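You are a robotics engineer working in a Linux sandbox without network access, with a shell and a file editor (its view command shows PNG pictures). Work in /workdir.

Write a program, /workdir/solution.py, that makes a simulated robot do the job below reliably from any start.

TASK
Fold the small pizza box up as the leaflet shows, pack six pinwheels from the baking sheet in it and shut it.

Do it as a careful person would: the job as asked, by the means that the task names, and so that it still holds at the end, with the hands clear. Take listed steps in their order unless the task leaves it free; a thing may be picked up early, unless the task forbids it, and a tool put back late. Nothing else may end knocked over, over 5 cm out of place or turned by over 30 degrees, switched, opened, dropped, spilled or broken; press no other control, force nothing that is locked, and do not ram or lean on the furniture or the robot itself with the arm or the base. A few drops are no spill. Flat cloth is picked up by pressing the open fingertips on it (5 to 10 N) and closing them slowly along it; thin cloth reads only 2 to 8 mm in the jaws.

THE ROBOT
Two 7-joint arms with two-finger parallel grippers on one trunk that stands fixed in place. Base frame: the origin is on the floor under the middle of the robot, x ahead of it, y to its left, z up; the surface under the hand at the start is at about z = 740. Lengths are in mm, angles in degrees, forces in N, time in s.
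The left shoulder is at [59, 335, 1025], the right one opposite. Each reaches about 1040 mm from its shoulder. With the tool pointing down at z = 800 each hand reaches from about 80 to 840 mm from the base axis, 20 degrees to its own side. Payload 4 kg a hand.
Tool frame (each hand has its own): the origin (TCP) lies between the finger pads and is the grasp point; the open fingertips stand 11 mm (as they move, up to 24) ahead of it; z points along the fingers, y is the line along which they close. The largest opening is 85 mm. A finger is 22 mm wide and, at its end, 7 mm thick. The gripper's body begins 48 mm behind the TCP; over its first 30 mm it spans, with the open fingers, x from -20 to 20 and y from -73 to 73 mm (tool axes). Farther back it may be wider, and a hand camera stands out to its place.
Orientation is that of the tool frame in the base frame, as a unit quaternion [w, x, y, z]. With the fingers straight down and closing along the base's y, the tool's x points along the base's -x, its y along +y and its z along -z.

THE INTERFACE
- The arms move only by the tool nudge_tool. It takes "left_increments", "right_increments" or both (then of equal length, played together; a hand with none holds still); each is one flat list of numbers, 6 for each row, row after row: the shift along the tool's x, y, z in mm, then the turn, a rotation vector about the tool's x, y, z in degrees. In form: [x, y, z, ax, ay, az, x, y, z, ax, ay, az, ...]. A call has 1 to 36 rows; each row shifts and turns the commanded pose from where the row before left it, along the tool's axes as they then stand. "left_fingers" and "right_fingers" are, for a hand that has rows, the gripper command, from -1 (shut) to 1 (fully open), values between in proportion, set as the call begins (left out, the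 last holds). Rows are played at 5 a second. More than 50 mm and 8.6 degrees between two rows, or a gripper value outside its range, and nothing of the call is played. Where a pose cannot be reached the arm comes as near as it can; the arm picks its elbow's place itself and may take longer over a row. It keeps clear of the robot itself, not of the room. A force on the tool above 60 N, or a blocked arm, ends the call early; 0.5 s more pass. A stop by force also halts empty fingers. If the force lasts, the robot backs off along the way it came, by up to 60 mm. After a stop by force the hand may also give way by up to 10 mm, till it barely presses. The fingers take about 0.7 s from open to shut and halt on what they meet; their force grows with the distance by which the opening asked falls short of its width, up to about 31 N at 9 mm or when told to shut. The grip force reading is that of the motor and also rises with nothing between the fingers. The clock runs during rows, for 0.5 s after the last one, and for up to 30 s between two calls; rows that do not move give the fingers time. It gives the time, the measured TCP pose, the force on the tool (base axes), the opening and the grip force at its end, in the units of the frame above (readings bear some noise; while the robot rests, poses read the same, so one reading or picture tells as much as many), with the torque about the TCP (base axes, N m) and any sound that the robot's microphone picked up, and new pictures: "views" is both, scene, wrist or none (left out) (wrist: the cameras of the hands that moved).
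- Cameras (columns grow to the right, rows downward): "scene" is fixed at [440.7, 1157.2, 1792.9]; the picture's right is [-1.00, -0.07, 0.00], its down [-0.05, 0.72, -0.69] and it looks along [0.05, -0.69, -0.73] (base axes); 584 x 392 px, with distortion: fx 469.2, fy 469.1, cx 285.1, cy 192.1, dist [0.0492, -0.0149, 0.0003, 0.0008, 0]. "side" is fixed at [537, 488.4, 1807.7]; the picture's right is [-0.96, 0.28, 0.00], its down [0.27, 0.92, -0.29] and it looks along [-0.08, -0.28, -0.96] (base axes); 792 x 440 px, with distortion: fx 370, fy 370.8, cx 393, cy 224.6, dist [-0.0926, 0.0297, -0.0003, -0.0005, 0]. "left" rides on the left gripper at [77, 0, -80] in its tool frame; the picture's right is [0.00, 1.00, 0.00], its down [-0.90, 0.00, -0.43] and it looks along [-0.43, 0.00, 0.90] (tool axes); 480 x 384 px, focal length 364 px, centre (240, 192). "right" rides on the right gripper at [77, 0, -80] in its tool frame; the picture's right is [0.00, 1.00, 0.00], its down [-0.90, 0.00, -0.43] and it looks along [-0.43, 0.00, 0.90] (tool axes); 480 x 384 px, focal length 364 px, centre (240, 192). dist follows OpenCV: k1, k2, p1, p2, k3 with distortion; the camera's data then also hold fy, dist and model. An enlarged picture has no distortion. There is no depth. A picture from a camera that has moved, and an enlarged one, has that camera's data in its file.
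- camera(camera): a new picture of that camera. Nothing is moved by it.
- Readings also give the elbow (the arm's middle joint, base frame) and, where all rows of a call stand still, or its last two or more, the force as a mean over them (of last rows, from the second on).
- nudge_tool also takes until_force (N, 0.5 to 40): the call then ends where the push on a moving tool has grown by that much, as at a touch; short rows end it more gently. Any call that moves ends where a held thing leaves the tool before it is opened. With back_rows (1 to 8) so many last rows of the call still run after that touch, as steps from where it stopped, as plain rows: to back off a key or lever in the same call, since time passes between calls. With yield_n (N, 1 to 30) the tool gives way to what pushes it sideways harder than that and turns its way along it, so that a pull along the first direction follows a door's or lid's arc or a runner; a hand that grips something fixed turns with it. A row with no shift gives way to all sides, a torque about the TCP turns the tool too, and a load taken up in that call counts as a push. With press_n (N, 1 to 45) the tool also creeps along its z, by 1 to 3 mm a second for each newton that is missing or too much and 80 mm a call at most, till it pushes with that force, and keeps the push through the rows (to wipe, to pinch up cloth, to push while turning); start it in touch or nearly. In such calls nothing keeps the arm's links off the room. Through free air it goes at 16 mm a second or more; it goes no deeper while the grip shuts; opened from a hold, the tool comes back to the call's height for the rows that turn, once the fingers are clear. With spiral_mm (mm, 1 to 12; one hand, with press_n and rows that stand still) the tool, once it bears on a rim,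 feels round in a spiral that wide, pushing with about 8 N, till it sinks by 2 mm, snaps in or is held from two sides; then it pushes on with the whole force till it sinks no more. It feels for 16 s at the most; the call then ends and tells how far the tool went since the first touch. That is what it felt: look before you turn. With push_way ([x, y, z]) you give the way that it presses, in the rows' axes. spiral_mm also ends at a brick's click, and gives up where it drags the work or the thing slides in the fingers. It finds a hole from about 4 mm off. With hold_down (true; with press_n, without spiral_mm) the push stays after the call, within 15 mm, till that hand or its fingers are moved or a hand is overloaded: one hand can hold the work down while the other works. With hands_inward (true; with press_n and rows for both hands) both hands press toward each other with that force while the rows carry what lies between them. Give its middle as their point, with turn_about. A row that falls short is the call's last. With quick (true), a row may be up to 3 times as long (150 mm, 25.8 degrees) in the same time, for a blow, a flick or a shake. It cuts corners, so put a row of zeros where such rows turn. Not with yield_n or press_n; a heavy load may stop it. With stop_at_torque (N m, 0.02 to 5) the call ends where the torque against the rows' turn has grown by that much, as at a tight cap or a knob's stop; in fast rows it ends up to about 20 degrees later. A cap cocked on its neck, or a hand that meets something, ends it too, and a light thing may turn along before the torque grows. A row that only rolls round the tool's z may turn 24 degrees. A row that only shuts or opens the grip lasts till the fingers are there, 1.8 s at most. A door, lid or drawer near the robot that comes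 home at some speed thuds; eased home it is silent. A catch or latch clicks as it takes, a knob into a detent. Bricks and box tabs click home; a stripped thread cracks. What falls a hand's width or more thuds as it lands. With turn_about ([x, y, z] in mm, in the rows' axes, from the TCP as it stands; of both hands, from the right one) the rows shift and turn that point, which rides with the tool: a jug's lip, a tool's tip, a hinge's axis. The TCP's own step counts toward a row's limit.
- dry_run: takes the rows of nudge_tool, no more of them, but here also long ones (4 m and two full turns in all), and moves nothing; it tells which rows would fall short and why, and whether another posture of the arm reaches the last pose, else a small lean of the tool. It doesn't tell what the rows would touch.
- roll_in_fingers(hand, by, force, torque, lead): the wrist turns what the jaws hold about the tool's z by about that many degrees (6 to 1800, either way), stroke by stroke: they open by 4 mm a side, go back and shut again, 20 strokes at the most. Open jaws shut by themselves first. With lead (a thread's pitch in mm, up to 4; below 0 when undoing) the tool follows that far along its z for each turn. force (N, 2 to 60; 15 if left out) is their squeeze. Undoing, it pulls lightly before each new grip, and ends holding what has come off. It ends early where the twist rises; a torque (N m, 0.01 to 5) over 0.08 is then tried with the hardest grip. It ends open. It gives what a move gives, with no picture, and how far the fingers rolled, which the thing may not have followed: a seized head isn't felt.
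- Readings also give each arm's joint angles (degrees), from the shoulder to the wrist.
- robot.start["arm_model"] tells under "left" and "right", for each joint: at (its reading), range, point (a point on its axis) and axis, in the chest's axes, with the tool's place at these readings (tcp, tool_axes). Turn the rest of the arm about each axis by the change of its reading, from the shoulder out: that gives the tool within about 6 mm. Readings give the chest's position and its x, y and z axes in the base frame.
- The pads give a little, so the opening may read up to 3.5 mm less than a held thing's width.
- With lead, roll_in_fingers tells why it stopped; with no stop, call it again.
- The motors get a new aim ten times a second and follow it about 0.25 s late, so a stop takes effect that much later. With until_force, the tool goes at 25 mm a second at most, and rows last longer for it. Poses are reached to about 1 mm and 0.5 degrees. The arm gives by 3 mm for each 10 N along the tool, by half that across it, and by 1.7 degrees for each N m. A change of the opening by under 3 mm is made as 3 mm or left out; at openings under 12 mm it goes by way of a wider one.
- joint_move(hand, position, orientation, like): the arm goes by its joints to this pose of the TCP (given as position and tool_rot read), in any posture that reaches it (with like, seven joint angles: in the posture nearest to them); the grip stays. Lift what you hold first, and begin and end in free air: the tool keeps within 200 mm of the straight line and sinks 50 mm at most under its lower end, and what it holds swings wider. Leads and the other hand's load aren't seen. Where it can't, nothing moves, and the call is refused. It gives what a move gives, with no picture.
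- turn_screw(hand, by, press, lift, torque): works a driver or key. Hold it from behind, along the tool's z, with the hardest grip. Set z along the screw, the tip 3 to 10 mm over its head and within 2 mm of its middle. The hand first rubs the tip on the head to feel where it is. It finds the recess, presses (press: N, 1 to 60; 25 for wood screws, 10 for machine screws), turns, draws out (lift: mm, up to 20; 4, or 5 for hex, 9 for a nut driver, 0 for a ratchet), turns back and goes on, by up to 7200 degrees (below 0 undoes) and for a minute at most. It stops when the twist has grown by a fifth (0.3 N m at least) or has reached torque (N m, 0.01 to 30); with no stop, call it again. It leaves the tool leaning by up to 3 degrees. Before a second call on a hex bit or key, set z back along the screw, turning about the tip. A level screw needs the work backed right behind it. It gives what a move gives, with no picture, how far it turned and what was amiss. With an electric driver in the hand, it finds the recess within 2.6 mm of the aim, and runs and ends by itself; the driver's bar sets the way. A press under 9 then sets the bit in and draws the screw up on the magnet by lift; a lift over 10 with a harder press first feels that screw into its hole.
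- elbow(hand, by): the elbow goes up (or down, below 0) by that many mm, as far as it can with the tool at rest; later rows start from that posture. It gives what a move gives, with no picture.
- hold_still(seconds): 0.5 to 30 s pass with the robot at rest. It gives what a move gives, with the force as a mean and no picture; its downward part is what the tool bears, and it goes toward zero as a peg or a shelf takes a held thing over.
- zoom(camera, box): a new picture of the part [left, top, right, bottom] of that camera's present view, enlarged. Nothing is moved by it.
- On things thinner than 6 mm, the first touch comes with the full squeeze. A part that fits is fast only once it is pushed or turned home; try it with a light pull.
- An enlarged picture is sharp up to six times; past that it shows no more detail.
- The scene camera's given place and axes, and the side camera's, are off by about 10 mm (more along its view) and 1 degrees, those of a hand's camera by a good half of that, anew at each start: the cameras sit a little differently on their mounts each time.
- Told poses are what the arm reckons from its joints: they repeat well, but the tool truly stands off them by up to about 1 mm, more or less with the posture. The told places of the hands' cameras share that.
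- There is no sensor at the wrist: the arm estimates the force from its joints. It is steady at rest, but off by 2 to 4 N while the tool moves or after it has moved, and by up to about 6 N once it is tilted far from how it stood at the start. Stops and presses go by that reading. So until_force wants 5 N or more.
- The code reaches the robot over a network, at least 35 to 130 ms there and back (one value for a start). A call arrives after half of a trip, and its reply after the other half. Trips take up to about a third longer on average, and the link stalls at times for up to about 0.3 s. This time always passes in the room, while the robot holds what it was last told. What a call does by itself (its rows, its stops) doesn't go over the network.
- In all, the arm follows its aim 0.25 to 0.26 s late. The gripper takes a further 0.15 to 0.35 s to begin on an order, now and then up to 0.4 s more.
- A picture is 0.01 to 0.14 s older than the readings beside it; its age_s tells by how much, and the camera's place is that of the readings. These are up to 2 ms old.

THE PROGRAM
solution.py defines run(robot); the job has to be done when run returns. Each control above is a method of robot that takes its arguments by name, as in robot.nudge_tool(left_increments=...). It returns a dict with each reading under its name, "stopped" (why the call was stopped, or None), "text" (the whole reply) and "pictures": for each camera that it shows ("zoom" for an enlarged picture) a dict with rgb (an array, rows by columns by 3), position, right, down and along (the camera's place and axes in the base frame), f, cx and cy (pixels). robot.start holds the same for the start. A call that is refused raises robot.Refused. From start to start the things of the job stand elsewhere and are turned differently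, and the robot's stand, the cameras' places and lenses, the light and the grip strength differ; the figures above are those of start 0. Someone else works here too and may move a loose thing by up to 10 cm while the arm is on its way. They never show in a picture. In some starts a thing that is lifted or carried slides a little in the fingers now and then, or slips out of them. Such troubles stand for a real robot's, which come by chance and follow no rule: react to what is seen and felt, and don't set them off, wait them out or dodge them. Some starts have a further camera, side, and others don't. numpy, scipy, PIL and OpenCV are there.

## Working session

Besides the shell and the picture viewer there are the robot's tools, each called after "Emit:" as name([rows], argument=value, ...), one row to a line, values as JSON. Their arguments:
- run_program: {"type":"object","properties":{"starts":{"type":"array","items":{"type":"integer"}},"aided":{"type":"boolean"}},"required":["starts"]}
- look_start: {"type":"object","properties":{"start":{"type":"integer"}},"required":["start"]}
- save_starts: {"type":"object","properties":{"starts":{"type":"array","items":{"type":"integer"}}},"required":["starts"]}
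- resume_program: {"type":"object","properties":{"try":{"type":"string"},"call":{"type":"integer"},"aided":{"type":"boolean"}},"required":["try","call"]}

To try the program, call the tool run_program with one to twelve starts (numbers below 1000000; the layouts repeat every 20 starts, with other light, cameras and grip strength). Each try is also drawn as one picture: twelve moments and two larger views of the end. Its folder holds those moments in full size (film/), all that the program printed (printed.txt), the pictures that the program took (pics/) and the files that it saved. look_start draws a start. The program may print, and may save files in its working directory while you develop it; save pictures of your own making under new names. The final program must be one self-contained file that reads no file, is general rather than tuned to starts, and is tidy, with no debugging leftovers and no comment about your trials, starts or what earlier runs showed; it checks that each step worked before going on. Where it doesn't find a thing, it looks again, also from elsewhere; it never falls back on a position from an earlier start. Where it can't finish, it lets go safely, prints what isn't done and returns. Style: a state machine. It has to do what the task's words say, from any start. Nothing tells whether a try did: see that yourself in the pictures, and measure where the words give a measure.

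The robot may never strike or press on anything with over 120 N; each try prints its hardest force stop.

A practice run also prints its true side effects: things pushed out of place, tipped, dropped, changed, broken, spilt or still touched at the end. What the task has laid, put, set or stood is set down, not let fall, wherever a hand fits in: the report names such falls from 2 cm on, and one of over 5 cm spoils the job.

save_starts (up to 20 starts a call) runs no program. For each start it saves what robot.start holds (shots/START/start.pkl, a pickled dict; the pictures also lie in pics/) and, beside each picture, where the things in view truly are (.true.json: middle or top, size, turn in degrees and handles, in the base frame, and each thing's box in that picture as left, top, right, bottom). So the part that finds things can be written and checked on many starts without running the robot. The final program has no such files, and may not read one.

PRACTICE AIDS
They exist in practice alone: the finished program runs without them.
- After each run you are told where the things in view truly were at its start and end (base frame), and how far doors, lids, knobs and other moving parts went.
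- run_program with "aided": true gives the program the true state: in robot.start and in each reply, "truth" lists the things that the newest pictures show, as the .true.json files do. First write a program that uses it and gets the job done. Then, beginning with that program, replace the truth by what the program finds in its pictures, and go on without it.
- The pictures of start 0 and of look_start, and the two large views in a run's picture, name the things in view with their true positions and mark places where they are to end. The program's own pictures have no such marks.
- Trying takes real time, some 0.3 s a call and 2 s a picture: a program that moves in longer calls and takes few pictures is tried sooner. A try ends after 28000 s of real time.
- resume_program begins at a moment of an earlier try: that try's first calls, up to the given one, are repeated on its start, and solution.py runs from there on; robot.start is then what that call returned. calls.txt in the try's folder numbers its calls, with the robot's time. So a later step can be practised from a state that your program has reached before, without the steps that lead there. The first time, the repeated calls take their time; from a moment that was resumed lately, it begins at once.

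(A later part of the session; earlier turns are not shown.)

```bash
cd /workdir && cat src/p3_fold.py
```

```text
# ---------------------------------------------------------------- placing the blank

def slide_blank(hands, shift):
    """Draw the blank along under the left fingertips, which lag a little."""
    spot = vec(0, 70, 3, 0, 0, 180)
    hands.move(LEFT, shifted(spot, dz=60), gap=0)
    hands.move(LEFT, shifted(spot, dz=10), step=25)
    spot[2] = hands.touch(LEFT, depth=22)
    hands.holding.add(LEFT)
    hands.move(LEFT, shifted(spot, *(1.1 * shift + 4 * unit(shift))), step=5, contact=True, press_n=12)
    hands.lift(LEFT, 130)


def turn_blank(hands, angle):
    """Push the end of the flap sideways: the blank swings about a point near the middle of its floor."""
    su, pivot = (NEAR if angle < 0 else FAR), vec(0, -20, 0)
    lean = 22 if su == NEAR else 0

    def at(a, off, z):
        point = pivot + about_z(a) @ (vec(su * (88 + off), 367, z) - pivot)
        return vec(*point, lean * cos(a), lean * sin(a), 270 + a)

    on_card = su * min(abs(angle), 20) + 2 * su
    hands.move(LEFT, at(on_card, 0, 110), gap=0)
    hands.move(LEFT, at(on_card, 0, 14), step=25)
    z = hands.touch(LEFT, depth=20) - 2 * HALF_CARD
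    hands.move(LEFT, at(on_card, 0, 20), at(0, 12, 20), at(0, 12, z), step=20)
    hands.move(LEFT, *[at(a, 0, z) for a in np.linspace(0, angle, 8)], step=8, contact=True)
    hands.move(LEFT, at(angle, 8, z + 6), at(angle, 8, 130), step=30)


# ---------------------------------------------------------------- folding strokes

def scoop(hands, hand, edge, outward, roll, push, rise, gap=60, clear=8):
    """Lift a flat edge off the table: press a pad against it and draw it up by friction.

    The other hand must hold the blank down.
    """
    edge, outward = vec(*edge), vec(*outward)
    point = pad_edge(gap, roll, outward)

    def at(distance, z):
        return vec(*(edge + distance * outward), z, *(5 * outward), roll)

    def resistance():
        return hands.force(hand)[:2] @ outward

    def beyond():
        return (hands.measured(hand, point)[:2] - edge) @ outward

    hands.move(hand, at(clear, 110), point=point, gap=gap)
    hands.move(hand, at(clear, 7), point=point, step=20)
    table = hands.touch(hand, point)
    hands.move(hand, at(2, table - 1.5), point=point, step=2, contact=True)
    for force in (9, push):
        hands.stay(hand, 6, press_n=force, push_way=hands.way(hand, (*(-0.97 * outward), -0.25)))
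    caught = beyond() > -12
    if caught:
        hands.move(hand, shifted(hands.pose(hand, point), dz=rise + 3), point=point, step=1.2, contact=True,
                   press_n=push, push_way=hands.way(hand, (*-outward, 0)))
    back = max(8 - beyond(), 0) * outward + 0.35 * resistance() * outward
    hands.move(hand, shifted(hands.pose(hand, point), *back, 0 if caught else 10), point=point, step=8, contact=True)
    hands.sync(hand)


def overfold(hands, hand, hinge, outward, length, roll, angle, lean, dwell, first=12):
    """Slip a fingertip under a raised edge and fold its panel to `angle`, so that the crease takes a set."""
    hinge, outward, lean, gap = vec(*hinge), vec(*outward), vec(*lean), 60
    point = pad_edge(gap, roll, outward)

    def at(distance, z, leaning=0.0):
        return vec(*(hinge + distance * outward), z, *(5 * outward + leaning * lean), roll)

    def bearing(a):
        leaning = np.clip((a - 70) / 50, 0, 1)
        if a < 80:
            return at(length * cos(a) + HALF_CARD * sin(a) - 5 * (80 - a) / 70,
                      max(2, HALF_CARD + length * sin(a) - 12), leaning)
        return at((length - 12) * cos(a) + HALF_CARD * sin(a),
                  (length - 12) * sin(a) + HALF_CARD * (1 - cos(a)), leaning)

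    if hands.pose(hand)[2] > 100:
        hands.move(hand, at(length + 8, 110), point=point, gap=gap)
    hands.move(hand, at(length + 8, 15), point=point, step=20, gap=gap)
    hands.move(hand, at(length + 8, 2), *map(bearing, [*range(first, angle, 7), angle]),
               point=point, step=8, contact=True)
    hands.wait(dwell)
    hands.move(hand, *map(bearing, range(angle - 12, int(0.55 * angle) - 12, -12)), point=point, step=12)
    clear = shifted(hands.pose(hand, point), *(4 * outward))
    hands.move(hand, clear, shifted(clear, dz=70), point=point)


def fold_ear(hands, hand, su, sv, attitude, side_angle, angle, dwell):
    """Circle the hinge of a standing side's ear with the shut fingers."""
    hinge = vec(su * (SIDE_HINGE + 28 * cos(side_angle) / sin(side_angle)), sv * EAR_HINGE)

    def at(a, off=0, z=16):
        along, outward = vec(-su * sin(a), sv * cos(a)), vec(su * cos(a), sv * sin(a))
        wide, thick = abs(outward @ about_z(attitude[2])[:2, :2])
        half = max(11 * wide + 6.5 * thick, 6.5 * wide + 13 * thick)
        return vec(*(hinge + 40 * along + (HALF_CARD + half + off) * outward), z, *attitude)

    hands.move(hand, at(0, 8, 110), gap=0)
    hands.move(hand, at(0, 8), step=25)
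    hands.move(hand, *map(at, [*range(0, angle, 10), angle]), step=9)
    hands.wait(dwell)
    hands.move(hand, *map(at, range(angle - 15, 70, -15)), at(75, 3), at(75, 3, 100), step=16)


def straighten_side(hands, su):
    """Push a side past upright again: folding its ear draws it outward."""
    def at(distance, z):
        return vec(su * (SIDE_HINGE + distance), -70, z, 0, -5, -90)

    hands.move(RIGHT, at(28, 100), at(28, 38), at(12, 38), step=10)
    hands.wait(1)
    hands.move(RIGHT, at(28, 38), at(28, 100), step=15)


def front_finger(gap):
    return pad_edge(gap, 0, vec(0, -1))


def at_front(v, z, lean):
    return vec(0, v, z, 0, lean, 0)


def raise_front_wall(hands):
    """Slip one finger under the front wall and stand it up; the other finger ends over the inner wall."""
    point, poses = front_finger(76), []
    for a in range(10, 90, 6):
        lean = min(45, 10 + 0.7 * max(0, a - 20))
        corner = vec(0, FRONT_HINGE, HALF_CARD) + 50 * heading(180 - a) + HALF_CARD * heading(270 - a)
        _, v, z = corner - 13 * heading(180 - max(a, 90 - lean)) + 4 * max(0, 1 - a / 60) * V
        poses.append(at_front(v, max(3, z), -lean))
    hands.move(RIGHT, at_front(-162, 110, -10), point=point, gap=76)
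    hands.move(RIGHT, at_front(-162, 20, -10), point=point, step=15)
    hands.move(RIGHT, at_front(-160, 3, -10), *poses, at_front(-103, 37, -45), point=point, step=8)


def roll_inner_wall(hands):
    """With one finger before the front wall, lay the other's tip on the inner wall and roll it in over the ears."""
    hands.move(RIGHT, at_front(-104, 39, -66), point=front_finger(76), turn=4)
    for gap in (66, 56, 46, 36):
        hands.move(RIGHT, *[at_front(-104.5, 39, -66)] * 3, point=front_finger(gap), gap=gap)
    hands.move(RIGHT, *[at_front(-104, z, lean) for z, lean in ((37, -45), (35, -29), (31, -21), (27, -11), (25, 0))],
               point=front_finger(36), step=3, turn=3)
    hands.grip(RIGHT, 27, 3)
    hands.move(RIGHT, at_front(-103.5, 23, 0), at_front(-109, 23, 12), point=front_finger(27), turn=2)
    hands.grip(RIGHT, 0)
    for lean in (12, 8, 4, 0, -4):
        hands.move(RIGHT, at_front(-103.5 - 0.46 * max(lean, 0), 23, lean), point=front_finger(hands.gap(RIGHT)),
                   turn=1.5, contact=True)
        if lean < 12 and hands.gap(RIGHT) < 11:
            hands.release(RIGHT, 22)
            return
    raise Trouble("the inner wall did not go down")


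def at_double_wall(z):
    return vec(0, DOUBLE_WALL, z, 0, 0, 0)


def align_tabs(hands):
    """Pinch the foot of the double wall, which brings the tabs over their slots.  Tells whether it is double."""
    hands.move(RIGHT, at_double_wall(min(75, hands.pose(RIGHT)[2])), gap=22)
    hands.move(RIGHT, at_double_wall(8), step=8)
    hands.grip(RIGHT, 0, 5)
    double = 7.5 < hands.gap(RIGHT) < 12
    hands.release(RIGHT, 22)
    hands.move(RIGHT, at_double_wall(75), step=15)
    return double


def press_tabs(hands, force):
    """Press on the top of the double wall, so that the tabs go into their slots, and harder once they have clicked."""
    hands.grip(RIGHT, 0)
    hands.move(RIGHT, shifted(at_double_wall(59), dv=1), step=8)
    hands.holding.add(RIGHT)
    hands.stay(RIGHT, 12, press_n=force)
    if hands.clicks >= 2:
        hands.stay(RIGHT, 12, press_n=34)
    hands.lift(RIGHT, 75)


PINCH_Z = 23.0


def pinch_front(hands, hand, roll):
    """Take the locked front wall between the pads."""
    pose = vec(0, DOUBLE_WALL, PINCH_Z, 0, 0, roll)
    hands.move(hand, shifted(pose, dz=75), gap=36)
    hands.move(hand, pose, step=15)
    hands.grip(hand, 0, 5)
    if not 6 < hands.gap(hand) < 13:
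        raise Trouble("the front wall is not between the fingers")


def tip_tray(hands, slide):
    """Holding the front wall, stand the tray on its back edge: this folds the back wall, with the lid lying flat."""
    most = 88

    def at(tilt, moved):
        hinge = vec(0, BACK_HINGE - moved, HALF_CARD - 0.08 * min(tilt, 10))
        point = hinge - (BACK_HINGE - DOUBLE_WALL) * heading(-tilt) + (PINCH_Z - HALF_CARD) * heading(90 - tilt)
        return vec(*point, 0, tilt, 180)

    hands.move(LEFT, *[at(tilt, slide * tilt / most) for tilt in range(2, most + 1, 2)], step=10)
    hands.wait(4)
    hands.move(LEFT, *[at(tilt, slide) for tilt in range(most - 4, -1, -4)], step=16)


def lid_axes(wall, lid=0.0):
    """The lid's hinge, the way along the lid and the way out of its inner face."""
    return vec(0, BACK_HINGE, HALF_CARD) + WALL_HEIGHT * heading(wall), heading(wall + lid), heading(wall + lid + 90)


def twist_in_fork(hands, at, angle, dwell):
    """Turn the nearly shut fingers, a panel between them, along at(a), and let it spring back."""
    hands.grip(LEFT, 6, 5)
    hands.move(LEFT, *[at(a, a / angle) for a in range(12, angle + 1, 6)], turn=6)
    hands.wait(dwell)
    rest = int(0.55 * angle)
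    hands.move(LEFT, *[at(a, (a - rest) / (angle - rest)) for a in range(angle - 8, rest, -8)])
    hands.release(LEFT, 22)
    return rest


def fold_wing(hands, su, slope):
    """Fold a wing of the open lid, which rests at this slope."""
    roll = 180 if su == FAR else 0

    def at(a, lifted, along=150, out=27):
        hinge, length, face = lid_axes(slope + 11 * min(1, 3 * lifted))
        wing, tilt = su * cos(a) * U + sin(a) * face, 0.375 * a
        point = hinge + su * WING_HINGE * U + along * length + out * wing
        return pose_along(point, -cos(tilt) * length - sin(tilt) * wing, wing, roll - su * a)

    start = at(0, 0, 250)
    hands.move(LEFT, vec(*start[:2], 300, 0, 30, roll), start, gap=70)
    hands.move(LEFT, at(0, 0, 155), step=20)
    end = at(twist_in_fork(hands, at, 126, 5), 0, 210, 67)
    hands.move(LEFT, end, vec(*end[:2], 300, 0, 30, end[5]))


def fold_flap(hands, slope):
    """Fold the flap of the open lid, which rests at this slope."""
    def at(a, lowered, out=11):
        hinge, length, face = lid_axes(slope - 5 * min(1, 1.3 * lowered))
        flap = cos(a) * length + sin(a) * face
        return pose_along(hinge + LID_LENGTH * length + out * flap, -flap, U, 180)

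    start = at(10, 0, 80)
    hands.move(LEFT, vec(*start[:2], 300, 0, 30, 180), start, gap=70)
    hands.move(LEFT, at(10, 0, 16), step=20)
    hands.move(LEFT, at(twist_in_fork(hands, at, 120, 5), 0, 110))


# ---------------------------------------------------------------- packing

SPOTS = [(u, v) for v in (38, -30) for u in (55, 0, -55)]
GRASP_Z, HOVER_Z, OVER_WALL_Z = 32.0, 85.0, 92.0          # heights of the TCP


def free_roll(middle, others):
    """The roll at which the fingers fit best between other pinwheels and the box's walls."""
    def room(roll):
        fingers = [middle[:2] + (about_z(roll) @ vec(x, y, 0))[:2] for x in (-11, 11) for y in (-38, 38)]
        return min(8, *[np.linalg.norm(f - other[:2]) - PINWHEEL_RADIUS for f in fingers for other in others],
                   *[abs(abs(f).max() - 98) - 12 for f in fingers])

    return max((0, -30, -60, -90, -120, -150), key=room)


def apart(a, b):
    return math.hypot(a[0] - b[0], a[1] - b[1])


def grip_gently(hands):
    """Close on soft food, a hair more each time, till the fingers just bear on it."""
    gap = 44.2
    while gap > 37:
        hands.grip(RIGHT, gap, 3)
        squeeze = hands.squeeze(RIGHT)
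        if squeeze > 0.7:
            hands.stay(RIGHT, 1)
            squeeze = (squeeze + hands.squeeze(RIGHT)) / 2
        if squeeze >= 1.2:
            return
        hands.grip(RIGHT, gap + 5, 1)
        gap -= 0.3 if squeeze > 0.6 else 0.55


def shows_held(view, hands):
    """Whether the right camera's picture shows a pinwheel between the fingers."""
    position, rotation = hands.tool(RIGHT)
    top = position + patch(vec(-2, 0, GRASP_Z - SHEET_FLOOR - PINWHEEL_HEIGHT), 4, 2.0) @ rotation.T
    return dough_at(view, top).mean() > 0.5


# ---------------------------------------------------------------- shutting

def astride_corner(su, raised, lean, along, out=0.0, behind=0.0, gap=60):
    """One finger behind the lid, which is raised by this angle, and the other outside its wing."""
    hinge, length, face = lid_axes(min(raised, 90), max(raised - 90, 0))
    attitude = vec(*lean, 235 if su == FAR else -55)
    rotation = orientation(attitude)
    sy = np.sign(su * rotation[0, 1])
    inner, outer = ([rotation @ vec(x, side * gap / 2, tip_depth(gap)) for x in (-11, 11)] for side in (-sy, sy))
    inner, outer = max(inner, key=lambda p: p @ face), min(outer, key=lambda p: su * p[0])
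    point = hinge + along * length - (HALF_CARD + behind) * face - inner
    depth = (point + outer - hinge) @ face + behind
    point[0] = su * (WING_HINGE + HALF_CARD - depth * sin(7) + out) - outer[0]
    return vec(*point, *attitude)


def astride_flap(lid, flap, out=0.0, above=0.0, gap=36):
    """One finger on the lid and the other in front of its flap."""
    hinge, length, face = lid_axes(90, lid)
    attitude = vec(0, -15, 0)
    inner, outer = (orientation(attitude) @ vec(0, side * gap / 2, tip_depth(gap)) for side in (1, -1))
    front = sin(flap) * length - cos(flap) * face
    v, z = np.linalg.solve([face[1:], front[1:]], [(hinge - inner) @ face - HALF_CARD - above,
                                                   (hinge + LID_LENGTH * length - outer) @ front + HALF_CARD + out])
    return vec(0, v, z, *attitude)


def on_lid(lid, u, along, attitude):
    """The shut fingers resting on the lid."""
    hinge, length, face = lid_axes(90, lid)
    rotation = orientation(attitude)
    corner = max(rotation @ vec(x, y, 0) @ face for x in (-11, 11) for y in (-6.5, 6.5))
    return vec(*(hinge + u * U + along * length - (HALF_CARD + corner) * face - rotation @ TIP), *attitude)


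def raise_lid(hands, slope):
    """Reach under the open lid with the left hand and stand it up."""
    start = astride_corner(FAR, slope, (0, 55), 250, 30, 32)
    hands.move(LEFT, vec(100, 330, 300, 0, 20, 200), vec(*start[:2], 260, *start[3:]), start, point=TCP, gap=60)
    hands.move(LEFT, astride_corner(FAR, slope, (0, 55), 158, 30, 32), point=TCP, step=20)
    hands.move(LEFT, *[astride_corner(FAR, a, (8 * (a - 30) / 70, min(55, 81.6 - 0.72 * a)), 158, 22)
                       for a in np.linspace(slope + 1, 94, 17)], point=TCP, step=15)


def guide_wings(hands):
    """With a hand on each corner of the standing lid, press the wings in and lead them inside the sides."""
    def both(raised, out=0.0):
        k = np.clip((raised - 102) / 40, 0, 1)
        return (astride_corner(FAR, raised, (8, 8 - 8 * k), 158 - 30 * k, out),
                astride_corner(NEAR, raised, (-8, -14 - 10 * k), 158 - 30 * k, out))

    hands.move(RIGHT, vec(-150, 60, 330, -8, -14, -55), astride_corner(NEAR, 94, (-8, -14), 250, 25, 12),
               point=TCP, gap=60)
    hands.move(RIGHT, astride_corner(NEAR, 94, (-8, -14), 158, 25, 12), point=TCP, step=20)
    hands.move_both(both(94, 22), both(94), step=5)
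    hands.move_both(*map(both, range(96, 151, 3)), both(150, 12))


def keep_lid_down(hands):
    """Change the left hand's grip for one fingertip on the lid, then take the right hand off."""
    pose = on_lid(66, 40, 75, (8, 12, 270))
    hands.move(LEFT, shifted(hands.pose(LEFT), 5, 20, 60))
    hands.move(LEFT, shifted(pose, 0, 15, 50), shifted(pose, 0, 5, 10), point=TCP, gap=0)
    hands.move(LEFT, pose, point=TCP, step=3)
    hands.move(RIGHT, shifted(hands.pose(RIGHT), -5, 10, 70))


def take_flap(hands):
    """Set the right hand astride the lid's front edge, and the left behind the box so that it cannot slide."""
    start = astride_flap(62, 104, 12, 8)
    hands.move(RIGHT, shifted(start, 0, -10, 30), start, point=TCP, step=15, gap=36)
    hands.move(RIGHT, astride_flap(66, 104, 10), astride_flap(70, 104, 8), point=TCP, step=5)
    hands.move(LEFT, shifted(hands.pose(LEFT), 0, 20, 40), vec(0, 130, 100, 0, 0, 270))
    hands.move(LEFT, vec(0, 130, 30, 0, 0, 270), vec(0, 115, 30, 0, 0, 270),
               point=vec(0, 0, tip_depth(70)), step=20, gap=70)


def tuck_flap(hands):
    """Bend the flap in and lower the lid, so that the flap goes down behind the front wall."""
    hands.move(RIGHT, astride_flap(70, 106, -6), point=TCP, step=3)
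    for lid in (74, 78, 80, 82):
        hands.move(RIGHT, astride_flap(lid, 139 - lid / 2, -6), point=TCP, step=3)
        if hands.force(RIGHT)[2] > 14:
            raise Trouble("the flap stands on the front wall")
    hands.move(RIGHT, astride_flap(83, 95, 2), point=TCP, step=3)
    hands.move(RIGHT, astride_flap(83, 95, 2, 25), point=TCP, step=6)


def press_lid(hands):
    hands.move(RIGHT, vec(0, -60, 110, 0, 0, 0), gap=0)
    for lid in (80, 86, 88, 90, 91, 92):
        hands.move(RIGHT, on_lid(lid, 0, 165, (0, 0, 0)), point=TCP, step=4)
        if hands.force(RIGHT)[2] > 12:
            break
    hands.wait(8)
    hands.lift(RIGHT, 130)
```

```bash
cd /workdir && cat src/p4_job.py
```

```text
# ---------------------------------------------------------------- the job

SIDES = (FAR, NEAR)
LID_PANELS = ["back wall", "lid", "flap", wing_name(NEAR), wing_name(FAR)]
FRONT_PANELS = ["front wall", "wall top", "inner wall"]
OVERVIEW = vec(10, 60, 300, 0, 0, 180)
OVER_LID = vec(0, 260, 370, 0, -10, 270)
FROM_NEAR, FROM_FRONT = vec(-110, -20, 220, -15, 0, 0), vec(0, -150, 190, 0, -20, -270)
BEHIND_TRAY = vec(0, 170, 290, 0, 5, 270)
OVER_FRONT_EARS, OVER_FRONT_WALL = vec(-20, -110, 250, 0, -12, -90), vec(0, -150, 230, 0, -10, 0)
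LOCKED = {"front wall": 89.5, "wall top": 85.0, "inner wall": 94.0,
          **{side_name(su): 88.8 for su in SIDES}, **{ear_name(su, -1): 89.6 for su in SIDES}}
HALF_SHUT = {"back wall": 89.5, "lid": 64.0, **{wing_name(su): 90.0 for su in SIDES},
             **{ear_name(su, 1): 90.0 for su in SIDES}}
SHUT = {**HALF_SHUT, "lid": 90.0, "flap": 92.0}


class Job:
    """A state machine.  Each state does a step, checks it and names the next state.

    A state that raises Trouble is entered again after the hands have let go;
    it measures what is done already and does only the rest.
    """

    TRIES = 4

    def __init__(self, robot):
        self.hands = Hands(robot)
        self.errors, self.tints = {LEFT: np.zeros(7), RIGHT: np.zeros(7)}, {}
        self.box = Box(Frame(430, 200))
        self.table, self.sheet, self.filled = None, None, []

    def run(self, state="find_blank"):
        entries, troubled = Counter(), False
        while state != "done" and entries[state] < self.TRIES:
            entries[state] += 1
            try:
                if troubled and state != "find_blank":
                    self.find_box_again()
                state, troubled = getattr(self, state)(), False
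            except Trouble as trouble:
                print(f"{state}: {trouble}")
                troubled = True
                self.let_go()
        if state == "done":
            print("The box is folded, packed with six pinwheels and shut.")
        else:
            self.let_go()
            print(f"Not done: {state.replace('_', ' ')} and the steps after it.")

    def let_go(self):
        """Open both hands a little and take them up, as far as that goes."""
        for hand in (LEFT, RIGHT):
            try:
                if hand not in self.hands.holding:
                    self.hands.release(hand, min(WIDE, self.hands.gap(hand) + 20))
                self.hands.lift(hand, 280)
            except Trouble as trouble:
                print(f"letting go: {trouble}")

    def park(self, hand):
        """Take a hand out of the other's way."""
        self.hands.lift(hand, 130)
        roll = self.hands.pose(hand)[5]
        self.hands.move(hand, vec(0, 300, 330, 5, 10, roll) if hand == LEFT else vec(-20, -330, 260, 0, -10, roll))

    # looking

    def believe(self, box):
        self.box, self.hands.frame = box, box.frame

    def picture(self, hand):
        self.hands.stay(hand, 1)
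        shot = self.hands.call("camera", camera=hand)["pictures"][hand]
        return View(shot, self.errors[hand], self.hands.balls(), self.tints.get(hand))

    def picture_from(self, hand, pose):
        self.hands.lift(hand, 130)
        self.hands.move(hand, pose, gap=WIDE)
        return self.picture(hand)

    def sight(self, views, unsure):
        """Fit the box to the pictures; `unsure` gives, for some lists of panels, the first one's likely angles."""
        loose = {name: 2.0 for name, angle in self.box.angles.items() if angle and angle != LOCKED.get(name)}
        fits = []
        for lost in (False, True):
            rough = fit(views, search(views[-1], self.box, 135, 36) if lost else self.box, loose, reaches=(12, 8, 5))
            for order in permutations(unsure):
                box = rough.box
                for names, (low, high) in order:
                    box = box.having({names[0]: scan_angle(views, box, names, np.arange(low, high + 1, 2.0))})
                fits.append(fit(views, box, {**loose, **{names[0]: 5.0 for names, _ in unsure}},
                                reaches=(8, 5, 3, 3, 2)))
            best = max(fits, key=lambda seen: seen.share)
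            if best.good and best.share > 0.75:
                break
        return best

    def look(self, hand, poses, *unsure):
        """From one or two poses, find the box and the angles in `unsure`; looks from elsewhere if need be."""
        views = []
        for shift in ((0, 0, 0), (-40, -30, 30), (30, 20, 50)):
            views += [self.picture_from(hand, shifted(pose, *shift)) for pose in np.atleast_2d(poses)]
            seen = self.sight(views[-2:], unsure)
            if seen.good and all(max(seen.panel_shares.get(name, 0) for name in names) > 0.4 for names, _ in unsure):
                self.believe(seen.box)
                return views[-1]
        raise Trouble("the box could not be made out")

    def find_box_again(self):
        self.park(RIGHT)
        self.look(LEFT, OVERVIEW)

    def calibrate(self, hand, poses):
        """Picture the flat blank from several sides, and fit its place together with the camera's errors."""
        views = [self.picture_from(hand, pose) for pose in poses]
        self.errors[hand][:] = 0
        seen = fit(views, self.box, cameras=[self.errors[hand]], reaches=WIDE_REACHES)
        if min(fit([view], seen.box, reaches=(2,)).share for view in views) < 0.7:
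            self.errors[hand][:] = 0
            raise Trouble(f"the {hand} camera's pictures of the blank disagree")
        self.tints[hand] = np.median([view.tint for view in views], axis=0)
        self.believe(seen.box)
        return views

    # states

    def find_blank(self):
        self.hands.frame = Frame()
        self.hands.go_home(RIGHT)
        self.hands.go_home(LEFT)
        for x, y in ((430, 270), (430, 80), (430, 460), (560, 270), (330, 270)):
            view = self.picture_from(LEFT, vec(x, y, 420, 12, 0, 0))
            self.errors[LEFT][:] = 0
            rough = fit([view], search(view, Box(Frame(x, y - 70)), 220, 60), cameras=[view.error], reaches=WIDE_REACHES)
            seen = fit([view], rough.box, reaches=(2,))
            if seen.share > 0.75 and seen.spread < 1:
                break
        else:
            raise Trouble("no blank in sight")
        self.believe(seen.box)
        views = self.calibrate(LEFT, [vec(0, -80, 300, 5, 0, 30), vec(30, 230, 270, 0, 0, 180),
                                      vec(30, 40, 350, 0, 0, 270), vec(20, -60, 230, 0, 0, 180)])
        self.table = Table([view, *views, self.picture_from(LEFT, vec(20, 330, 350, 0, 0, 90))], self.box)
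        return "place_blank"

    def place_blank(self):
        """Bring the blank to where both arms reach all of it."""
        table, goal = self.table, self.table.best_place()
        for _ in range(8):
            self.look(LEFT, OVERVIEW)
            now = self.box.frame
            turn, way = goal.yaw - now.yaw, math.hypot(goal.x - now.x, goal.y - now.y)
            if table.cost(now) < table.cost(goal) + 1.5 or (abs(turn) <= 2.5 and way < 5):
                return "calibrate_right"
            then = table.turning_place(now, goal) if abs(turn) > 2.5 else replace(goal, yaw=now.yaw)
            if abs(turn) > 2.5 and now.offset(then) < 20:
                turn_blank(self.hands, turn)
                then = replace(now, yaw=goal.yaw)
            else:
                slide_blank(self.hands, now.local((then.x, then.y, 0))[:2])
            self.believe(Box(then))
        raise Trouble("the blank does not go where it is pushed")

    def calibrate_right(self):
        self.park(LEFT)
        self.calibrate(RIGHT, [vec(-10, -90, 270, 0, -15, -20), vec(-10, -60, 220, 0, -20, -110),
                               vec(20, -100, 250, 0, -12, -190)])
        return "fold_sides"

    def hold_floor(self, hand):
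        if hand not in self.hands.holding:
            self.park(LEFT if hand == RIGHT else RIGHT)
            self.hands.lift(hand, 130)
            pose = vec(30, 20, 3, 10, 30, 270) if hand == LEFT else vec(-40, -40, 3, -10, -30, -20)
            self.hands.hold_down(hand, pose, 40)

    def fold_sides(self):
        for su in SIDES:
            hand, holder, roll = (LEFT, RIGHT, 270) if su == FAR else (RIGHT, LEFT, -90)
            name, outward, v = side_name(su), (su, 0), -10 if su == FAR else 0
            over = vec(0, 60, 260, 0, 5, roll) if su == FAR else vec(0, -70, 260, 0, -15, roll)
            unsure = [name, ear_name(su, -1), ear_name(su, 1)], (0, 100)
            self.hold_floor(holder)
            for _ in range(6):
                self.look(hand, over, unsure)
                if self.box.angle(name) > 80:
                    break
                if self.box.angle(name) < 6:
                    scoop(self.hands, hand, (su * (SIDE_HINGE + SIDE_HEIGHT), v), outward, roll, 16, 28)
                    self.box = self.box.having({name: 10})
                else:
                    overfold(self.hands, hand, (su * SIDE_HINGE, v), outward, SIDE_HEIGHT, roll, 152,
                             (8 * su, 15 * su), 10)
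                    self.box = self.box.having({name: 84, ear_name(su, -1): -4, ear_name(su, 1): -4})
            else:
                raise Trouble(f"the {name} does not stand")
        return "fold_front_ears"

    def fold_front_ears(self):
        self.hold_floor(LEFT)
        for su in (NEAR, FAR):
            name = ear_name(su, -1)
            for angle in (138, 144, 150, None):
                self.look(RIGHT, OVER_FRONT_EARS, ([name], (-6, 110)))
                if self.box.angle(name) > 72:
                    break
                if angle is None:
                    raise Trouble(f"the {name} does not stay in")
                fold_ear(self.hands, RIGHT, su, -1, (0, -5, -90), self.box.angle(side_name(su)), angle, 7)
                straighten_side(self.hands, su)
                self.box = self.box.having({name: 80})
        return "lift_front_wall"

    def lift_front_wall(self):
        """Crease the wall's top while it lies on the table, then get the wall itself off the table."""
        hands = self.hands
        self.hold_floor(LEFT)
        for _ in range(8):
            self.look(RIGHT, [OVER_FRONT_EARS, OVER_FRONT_WALL], (FRONT_PANELS[1:], (0, 80)), (FRONT_PANELS, (0, 70)))
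            wall, top = self.box.angle("front wall"), self.box.angle("wall top")
            if wall > 8:
                return "roll_front_wall"
            if top < 4:
                scoop(hands, RIGHT, (12, INNER_EDGE), (0, -1), 0, 15, 36)
                self.box = self.box.having({"wall top": 9})
            elif top < 45:
                overfold(hands, RIGHT, (12, TOP_HINGE), (0, -1), TOP_HINGE - INNER_EDGE, 0, 116, (0, -8), 7, first=8)
                self.box = self.box.having({"wall top": 57, "inner wall": 3})
            else:
                scoop(hands, RIGHT, (12, -152.5), (0, -1), 0, 15, 32, gap=76, clear=34)
                self.box = self.box.having({"front wall": 18})
        raise Trouble("the front wall does not come off the table")

    def roll_front_wall(self):
        self.hold_floor(LEFT)
        self.hands.clicks = 0
        self.box = self.box.having({"front wall": 50})
        raise_front_wall(self.hands)
        roll_inner_wall(self.hands)
        return "lock_front_wall"

    def lock_front_wall(self):
        self.hold_floor(LEFT)
        for force in (20, 28, 36):
            if not align_tabs(self.hands):
                return "lift_front_wall"
            self.box = self.box.having(LOCKED)
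            press_tabs(self.hands, force)
            if self.hands.clicks >= 2:
                break
        if not self.hands.clicks:
            raise Trouble("the tabs did not click home")
        return "fold_back_ears"

    def fold_back_ears(self):
        over = vec(10, 120, 250, 5, 5, 270)
        self.hands.lift(RIGHT, 130)
        self.look(LEFT, over)
        pinch_front(self.hands, RIGHT, 0)
        for su in SIDES:
            name = ear_name(su, 1)
            for angle in (150, 154, 158, None):
                self.look(LEFT, over, ([name], (-6, 110)))
                if self.box.angle(name) > 80:
                    break
                if angle is None:
                    raise Trouble(f"the {name} does not stay in")
                fold_ear(self.hands, LEFT, su, 1, (10 if su == NEAR else 0, 8, 270), 88.8, angle, 5)
                self.box = self.box.having({name: 87})
        self.hands.release(RIGHT, 36)
        return "fold_back_wall"

    def fold_back_wall(self):
        hands = self.hands
        self.park(RIGHT)
        self.look(LEFT, vec(10, 0, 260, 0, 0, 180), (LID_PANELS, (0, 60)))
        slide = float(np.clip(self.box.frame.y - 125, 20, 95))
        pinch_front(hands, LEFT, 180)
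        tip_tray(hands, slide)
        hands.release(LEFT, 36)
        x, y, _ = self.box.frame.world(-slide * V)
        self.believe(Box(replace(self.box.frame, x=x, y=y), {**self.box.angles, "back wall": 29}))
        hands.lift(LEFT, 300)
        self.look(LEFT, OVER_LID, (LID_PANELS, (0, 60)))
        if self.box.angle("back wall") < 15:
            raise Trouble("the back wall lies flat again")
        return "fold_lid_edges"

    def fold_lid_edges(self):
        self.hands.move(RIGHT, vec(0, DOUBLE_WALL, 150, 0, 0, 0))
        pinch_front(self.hands, RIGHT, 0)
        for name, su in ((wing_name(FAR), FAR), (wing_name(NEAR), NEAR), ("flap", 0)):
            for tried in range(3):
                self.look(LEFT, OVER_LID, ([name], (-6, 100)))
                if self.box.angle(name) > 55:
                    break
                if tried == 2:
                    raise Trouble(f"the {name} does not stay folded")
                slope = self.box.angle("back wall") + self.box.angle("lid")
                if su:
                    fold_wing(self.hands, su, slope)
                else:
                    fold_flap(self.hands, slope)
                self.box = self.box.having({name: 68})
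        self.hands.release(RIGHT, 36)
        self.hands.lift(RIGHT, 130)
        return "pack"

    def pinwheels(self, view):
        return [self.box.frame.local(middle) for middle in find_pinwheels(view, self.table.edge)]

    def loose_pinwheels(self):
        """Seek pinwheels outside the box: first where the last ones were, then all around."""
        places = [(460, -220), (620, -220), (460, -400), (620, -400), (360, -60), (600, -30), (340, 140)]
        for x, y in [self.sheet, *places] if self.sheet else places:
            u, v, _ = self.box.frame.local((x, y, 0))
            seen = self.pinwheels(self.picture_from(RIGHT, vec(u - 60, v, 270, 0, -10 * (y > -100), 0)))
            loose = [middle for middle in seen if abs(middle[:2]).max() > 100]
            if loose:
                self.sheet = tuple(self.box.frame.world(np.mean(loose, axis=0))[:2])
                return loose
        raise Trouble("no more pinwheels in sight")

    def holds_food(self):
        return shows_held(self.picture(RIGHT), self.hands)

    def open_low(self, pose):
        """Open the fingers just over pinwheel height: they seem empty, but nothing must fall if they are not."""
        self.hands.move(RIGHT, shifted(pose, dz=17), point=TCP, step=15)
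        self.hands.release(RIGHT, 53)

    def pick(self, middle, others):
        """Take the pinwheel that was seen at `middle`; tells whether it is in the fingers."""
        hands, roll = self.hands, free_roll(middle, others)
        for _ in range(3):
            hands.move(RIGHT, vec(*middle[:2], HOVER_Z + 25 * (middle[1] > -170), 0, 0, roll), point=TCP, gap=62)
            aimed, seen = middle, self.pinwheels(self.picture(RIGHT))
            middle = min(seen, key=lambda each: apart(each, aimed), default=None)
            if middle is None or apart(middle, aimed) > 30:
                return False
            if apart(middle, aimed) < 10:
                break
        grasp = vec(*middle[:2], GRASP_Z, 0, 0, roll)
        hands.move(RIGHT, shifted(grasp, dz=30), grasp, point=TCP, step=15)
        grip_gently(hands)
        hands.move(RIGHT, shifted(grasp, dz=32), point=TCP, step=10)
        if self.holds_food():
            return True
        self.open_low(grasp)
        return False

    def put(self, spot):
        """Carry the pinwheel over the front wall and set it down on its spot."""
        hands = self.hands
        pose = hands.pose(RIGHT, TCP)
        low = vec(spot[0], -150, pose[2], 0, 0, pose[5]) if pose[1] < -150 else pose
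        down = vec(*spot, GRASP_Z - SHEET_FLOOR + BOX_FLOOR - 0.3, 0, 0, 0)
        over = vec(*spot, OVER_WALL_Z, 0, 0, 0)
        hands.move(RIGHT, low, vec(*low[:2], OVER_WALL_Z, *low[3:]), over, point=TCP, step=20)
        with suppress(Trouble):
            self.look(LEFT, BEHIND_TRAY)
        hands.move(RIGHT, over, shifted(down, dz=32), point=TCP, step=15)
        if self.holds_food():
            hands.move(RIGHT, shifted(down, dz=8), down, point=TCP, step=6)
            hands.release(RIGHT, 53)
            self.filled.append(spot)
        else:
            self.open_low(down)

    def pack(self):
        """Set the pinwheels down one by one.  One that has fallen into the box is taken up and set down anew."""
        for _ in range(12):
            self.hands.lift(RIGHT, 130)
            self.hands.move(RIGHT, vec(0, -220, 200, 0, 0, 0))
            view = self.look(LEFT, BEHIND_TRAY)
            covered = [spot for spot in SPOTS
                       if dough_at(view, patch(self.box.frame.world((*spot, PINWHEEL_Z)), 10, 2.0)).mean() > 0.3]
            self.filled = [spot for spot in self.filled if spot in covered]
            if len(self.filled) == len(SPOTS):
                return "shut_wings"
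            astray = [middle for middle in self.pinwheels(view) if abs(middle[:2]).max() < 100
                      and all(apart(middle, spot) > 15 for spot in self.filled)]
            *others, middle = sorted(astray or self.loose_pinwheels(), key=lambda each: each[1])
            spot = min((spot for spot in SPOTS if spot not in self.filled),
                       key=lambda spot: (spot in covered and apart(spot, middle) > 40,
                                         apart(spot, middle) * len(astray)))
            if self.pick(middle, others + self.filled):
                self.put(spot)
        raise Trouble("not all six pinwheels are in the box")

    def shut_wings(self):
        hands = self.hands
        hands.move(RIGHT, vec(-150, -80, 280, -8, -14, -55), point=TCP, gap=60)
        self.look(LEFT, OVER_LID, (LID_PANELS, (0, 60)))
        raise_lid(hands, self.box.angle("back wall") + self.box.angle("lid"))
        guide_wings(hands)
        keep_lid_down(hands)
        self.box = self.box.having(HALF_SHUT)
        self.look(RIGHT, FROM_FRONT, (LID_PANELS[1:], (40, 80)), *[([wing_name(su)], (60, 100)) for su in SIDES])
        if min(self.box.angle(wing_name(su)) for su in SIDES) < 83:
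            raise Trouble("a wing is outside the box")
        return "shut_flap"

    def shut_flap(self):
        hands = self.hands
        hands.move(RIGHT, vec(0, -110, 190, 0, -15, 0))
        take_flap(hands)
        tuck_flap(hands)
        press_lid(hands)
        hands.move(LEFT, vec(0, 140, 40, 0, 0, 270), vec(0, 160, 200, 0, 0, 270))
        return "check"

    def check(self):
        """With the hands off, see that the lid stays down."""
        self.park(LEFT)
        self.hands.wait(5)
        views = [self.picture_from(RIGHT, pose) for pose in (FROM_NEAR, FROM_FRONT)]
        seen = self.sight_shut(views)
        self.park(RIGHT)
        if seen.share < 0.5 or seen.box.angle("lid") < 87:
            raise Trouble("the lid is ajar")
        return "done"

    def sight_shut(self, views):
        box = fit(views, self.box.having(SHUT), reaches=(12, 8, 5)).box
        box = box.having({"lid": scan_angle(views, box, LID_PANELS[1:], np.arange(40, 93, 2.0))})
        return fit(views, box, {"lid": 3.0}, reaches=(5, 3, 2))


def run(robot):
    Job(robot).run()
```

```bash
cd /workdir && cat dev/build.py dev/wrap.py dev/t2.sh dev/tr.sh dev/sum.sh dev/sub.py; cat dev/exp.py | head -50; ls
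```

```text
#!/usr/bin/env python3
# build.py [final] [stop=STATE] [peek=a,b] [resume=RUN:CALL]
import sys,glob,base64,zlib
a=dict((x.split('=')+[''])[:2] for x in sys.argv[1:])
s=''.join(open(f).read() for f in sorted(glob.glob('/workdir/src/p*.py'),key=lambda f:f.replace('_',' ')))
if 'final' not in a:
    if 'exp' in a: s+='\n'+open('/workdir/dev/exp.py').read()
    R,base=None,0
    if 'resume' in a:
        R=[]
        for x in a['resume'].split(','):
            r,st,b=x.split(':'); R.append((int(b),base64.b64encode(zlib.compress(open(f'/workdir/runs/{int(r):03d}_start{st}/state_{b}.pkl','rb').read())).decode()))
    s+='\nTRIES=%s'%a.get('tries',0)+'\nSTOP=%r; PEEK=%r; BASE=%s; RESUME=%r\n'%(a.get('stop'),[x for x in a.get('peek','').split(',') if x],base,R)+open('/workdir/dev/wrap.py').read()
open('/workdir/solution.py','w').write(s); compile(s,'s','exec')


# ======================= DEV WRAPPER =======================
import builtins, json as _json, pickle as _pickle, time as _time, traceback as _tb
_LOG=open('log.txt','w')
def print(*a): builtins.print(*a,file=_LOG); _LOG.flush()
_SH={'left side':'near side','right side':'far side','left front ear':'near front ear','right front ear':'far front ear','left back ear':'near back ear','right back ear':'far back ear','left lid wing':'near wing','right lid wing':'far wing','lid flap':'flap'}
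def _ab(n): return ''.join(w[0] for w in n.split()).upper() if ' ' in n else n[:3].upper()
class Spy:
    def __init__(s,r): s._r=r; s.start=r.start; s.n=BASE; s.Refused=r.Refused; s.T={}; s.P=[]; s.trace=open('trace.txt','w'); s.t=0
    def __getattr__(s,k):
        f=getattr(s._r,k)
        def g(**kw):
            if PEEK and k=='nudge_tool' and s.peek: kw['views']='scene'
            x=f(**kw); s.n+=1; s.t=x.get('time_s',s.t)
            t=x.get('truth')
            if t is not None:
                t=t['things'] if isinstance(t,dict) else t
                s.T={_SH.get(n,n):y for y in t for n in[y['name'].replace('small pizza box ','')]}; s.P=[y for y in t if y['name']=='pinwheel']
            if x.get('heard'): print('  heard',s.n,x['heard'])
            if x.get('stopped') and 'as much as' not in x['stopped']: print('  stop',s.n,x['stopped'][:110])
            hs=[h for h in(LEFT,RIGHT) if h+'_increments' in kw or kw.get('hand')==h]
            line='%d %s t%.0f '%(s.n,k[:5],s.t)
            for h in hs:
                H=JOB.hands; old=H.reply; H.reply={**old,**x}
                line+='%s tip %.1f %.1f %.1f'%(h[0],*H.measured(h))+' F %.0f %.0f %.0f'%tuple(H.force(h))+' g%.1f f%.0f e%.0f '%(H.gap(h),x[h+'_finger_force'],np.linalg.norm(H.aim[h][0]-H.tool(h)[0]))+'j%s '%','.join('%.0f'%q for q in H.reply[h+'_joint angles']); H.reply=old
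            tx=[l for l in x['text'].split('\n') if not l.startswith(('left_','right_','chest','time_s','left joints','right joints','stops so')) and 'as much as was asked' not in l] if k!='camera' else ''
            builtins.print(line,s.tr() if t is not None else '',str(tx)[:200] if tx else '',file=s.trace); s.trace.flush()
            return x
        return g
    peek=False
    def tr(s):
        b=s.T.get('small pizza box')
        return ('box %d,%d,%d y%d t%d '%(*b['centre'],b['yaw'],b['tilt']) if b else '')+' '.join('%s=%.0f'%(_ab(n),y['now']) for n,y in s.T.items() if 'now' in y and abs(y['now'])>1.6)
_VIEWS=[]
def _dump():
    with open('views.pkl','wb') as f: _pickle.dump(_VIEWS,f)
_pic=Job.picture
def _picture(self,hand):
    v=_pic(self,hand); S=self.hands.robot
    v.id=len(_VIEWS); _VIEWS.append(dict(n=S.n,hand=hand,shot={**self.hands.reply['pictures'][hand],'rgb':cv2.imencode('.png',self.hands.reply['pictures'][hand]['rgb'])[1]},balls=self.hands.balls(),error=self.errors[hand].copy(),tint=self.tints.get(hand),box=(vars(self.box.frame).copy(),dict(self.box.angles)),T=S.T,P=S.P)); return v
Job.picture=_picture
def _cmp(self,box,names):
    S=self.hands.robot; b=S.T.get('small pizza box'); f=box.frame
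    t='%.1f %.1f %.1f'%(f.x,f.y,f.yaw)+(' d(%.0f %.0f %.0f)'%(f.x-b['centre'][0],f.y-b['centre'][1],f.yaw-b['yaw']) if b else '')
    for n in BLANK:
        tr=S.T.get(n,{}).get('now')
        if n in names or (tr is not None and abs(tr-box.angle(n))>4): t+=' %s=%.0f/%s'%(_ab(n),box.angle(n),'?' if tr is None else '%.0f'%tr)
    return t
_sight=Job.sight
def _s(self,views,unsure,**k):
    r=_sight(self,views,unsure,**k); _VIEWS[views[-1].id]['unsure']=unsure
    print(' v%d c%d %s %.2f %.2f'%(views[-1].id,self.hands.robot.n,_VIEWS[views[-1].id]['hand'][0],r.share,r.spread),_cmp(self,r.box,[n[0] for n,_ in unsure])); return r
Job.sight=_s
_cal=Job.calibrate
def _c(self,hand,poses):
    r=_cal(self,hand,poses); print(' cal',hand,self.errors[hand].round(2),_cmp(self,self.box,[])); return r
Job.calibrate=_c
_fp=find_pinwheels
def find_pinwheels(view,e):
    r=_fp(view,e); P=JOB.hands.robot.P
    builtins.print(' pw%d/%.0f'%(len(r),max([0]+[min(np.linalg.norm(m[:2]-p['centre'][:2]) for p in P) for m in r]) if P else -1),end='',file=_LOG); return r
_sq=Hands.squeeze
def _h(self,hand):
    if _sq(self,hand)>2.6: builtins.print(' f%.1f'%_sq(self,hand),end='',file=_LOG)
    return _sq(self,hand)
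Hands.squeeze=_h
_sh=shows_held
def shows_held(view,hands):
    r=_sh(view,hands); builtins.print(' H' if r else ' -h',end='',file=_LOG); return r
_ss=Job.sight_shut
def _s2(self,views):
    r=_ss(self,views); print(' v%d shut %.2f'%(views[-1].id,r.share),_cmp(self,r.box,['lid'])); return r
Job.sight_shut=_s2
def _state(name):
    f=getattr(Job,name)
    def g(self):
        S=self.hands.robot; print('==',name,'call',S.n,'t%.0f real%.0f'%(S.t,_time.time()-_T0)); _dump()
        st={k:v for k,v in vars(self).items() if k not in('hands','box')}; st['table']=self.table and vars(self.table)
        with open('state_%d.pkl'%S.n,'wb') as o: _pickle.dump(dict(state=name,job=st,box=(vars(self.box.frame),self.box.angles),aim=self.hands.aim,holding=self.hands.holding),o)
        if name==STOP: return 'done'
        S.peek=name in PEEK
        return f(self)
    setattr(Job,name,g)
for _n in('find_blank','place_blank','calibrate_right','fold_sides','fold_front_ears','lift_front_wall','roll_front_wall','lock_front_wall','fold_back_ears','fold_back_wall','fold_lid_edges','pack','shut_wings','shut_flap','check'):
    if hasattr(Job,_n): _state(_n)
_T0=_time.time()
def run(robot):
    global JOB
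    Job.TRIES=TRIES or Job.TRIES
    JOB=Job(Spy(robot)); st='find_blank'
    if RESUME:
        import base64,zlib
        JOB.hands.robot.n,d=min(((b,_pickle.loads(zlib.decompress(base64.b64decode(x)))) for b,x in RESUME),key=lambda e:sum(np.linalg.norm(e[1]['aim'][h][0]-robot.start[h+'_position']) for h in(LEFT,RIGHT))); st=d['state']; vars(JOB).update({k:v for k,v in d['job'].items() if k in vars(JOB)}); JOB.believe(Box(Frame(**d['box'][0]),d['box'][1])); JOB.hands.aim=d['aim']; JOB.hands.holding=d['holding']; JOB.table=Table.__new__(Table); vars(JOB.table).update(d['job'].get('table') or dict(room=d['job']['room'],edge=d['job']['table_edge']))
    try: JOB.run(st)
    except Exception: print(_tb.format_exc()[-700:])
    finally: _dump(); print('end call',JOB.hands.robot.n,'t%.0f real%.0f'%(JOB.hands.robot.t,_time.time()-_T0))
#!/bin/bash
/workdir/dev/tr.sh $1 $2 $3 260 | sed -E 's/box [-0-9,]+ y[-0-9]+//; s/ (NS|NBE|FBE)=[-0-9]+//g' | cut -c1-${4:-110}
#!/bin/bash
# tr.sh RUNDIR from to : trace lines without joints
awk -v a=$2 -v b=$3 '$1>=a && $1<=b' /workdir/runs/$1*/trace.txt | sed -E 's/ j[-0-9,]+ / /g; s/nudge //; s/ +/ /g; s/ tip//; s/\[.the robot.*//; s/ t[0-9]+ / /; s/ t[0-9]+ / /' | cut -c1-${4:-150}
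#!/bin/bash
# sum.sh RUN: one or two lines per start
for d in /workdir/runs/$1_*; do echo "# $(basename $d) $(grep -c '^==' $d/log.txt) states, $(tail -1 $d/log.txt) $(grep -q 'The box is folded' $d/log.txt && echo OK || echo FAIL) $(grep -o 'shut 0.*' $d/log.txt | tail -1 | sed -E 's/shut (....).*LID/\1 LID/')"; grep -E "^[a-z_ ]*: |Trace|Error|Not done|thud|crack" $d/log.txt | cut -c1-130; grep -o -E " (-h|f[0-9]+\.[0-9])" $d/log.txt | tr -d '\n'; done
def sub(p,a,b):
    p='/workdir/'+p; s=open(p).read(); assert s.count(a)==1,(p,a,s.count(a)); open(p,'w').write(s.replace(a,b))
def between(p,a,b,new):
    p='/workdir/'+p; s=open(p).read(); i=s.index(a); j=s.index(b,i); open(p,'w').write(s[:i]+new+s[j:])
def _fw(self):
    h=self.hands; h.sync(RIGHT,0.0); h.sync(LEFT,270.0); h.holding={LEFT}; h.robot.n=185
    at=lambda z: vec(0,DOUBLE_WALL,z,0,0,0)
    h.move(RIGHT,at(28),gap=20,step=3); h.grip(RIGHT,12.5)
    for z in (22,19,16,13,10,7):
        h.move(RIGHT,at(z),step=1.5,contact=True)
        if h.force(RIGHT)[2]>20: break
    h.grip(RIGHT,0); h.grip(RIGHT,12.5); h.stay(RIGHT,3)
    h.move(RIGHT,at(30),step=3,contact=True)
    return 'done'
Job.fold_front_wall=_fw
dev
pics
runs
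shots
solution.py
src
start0
```

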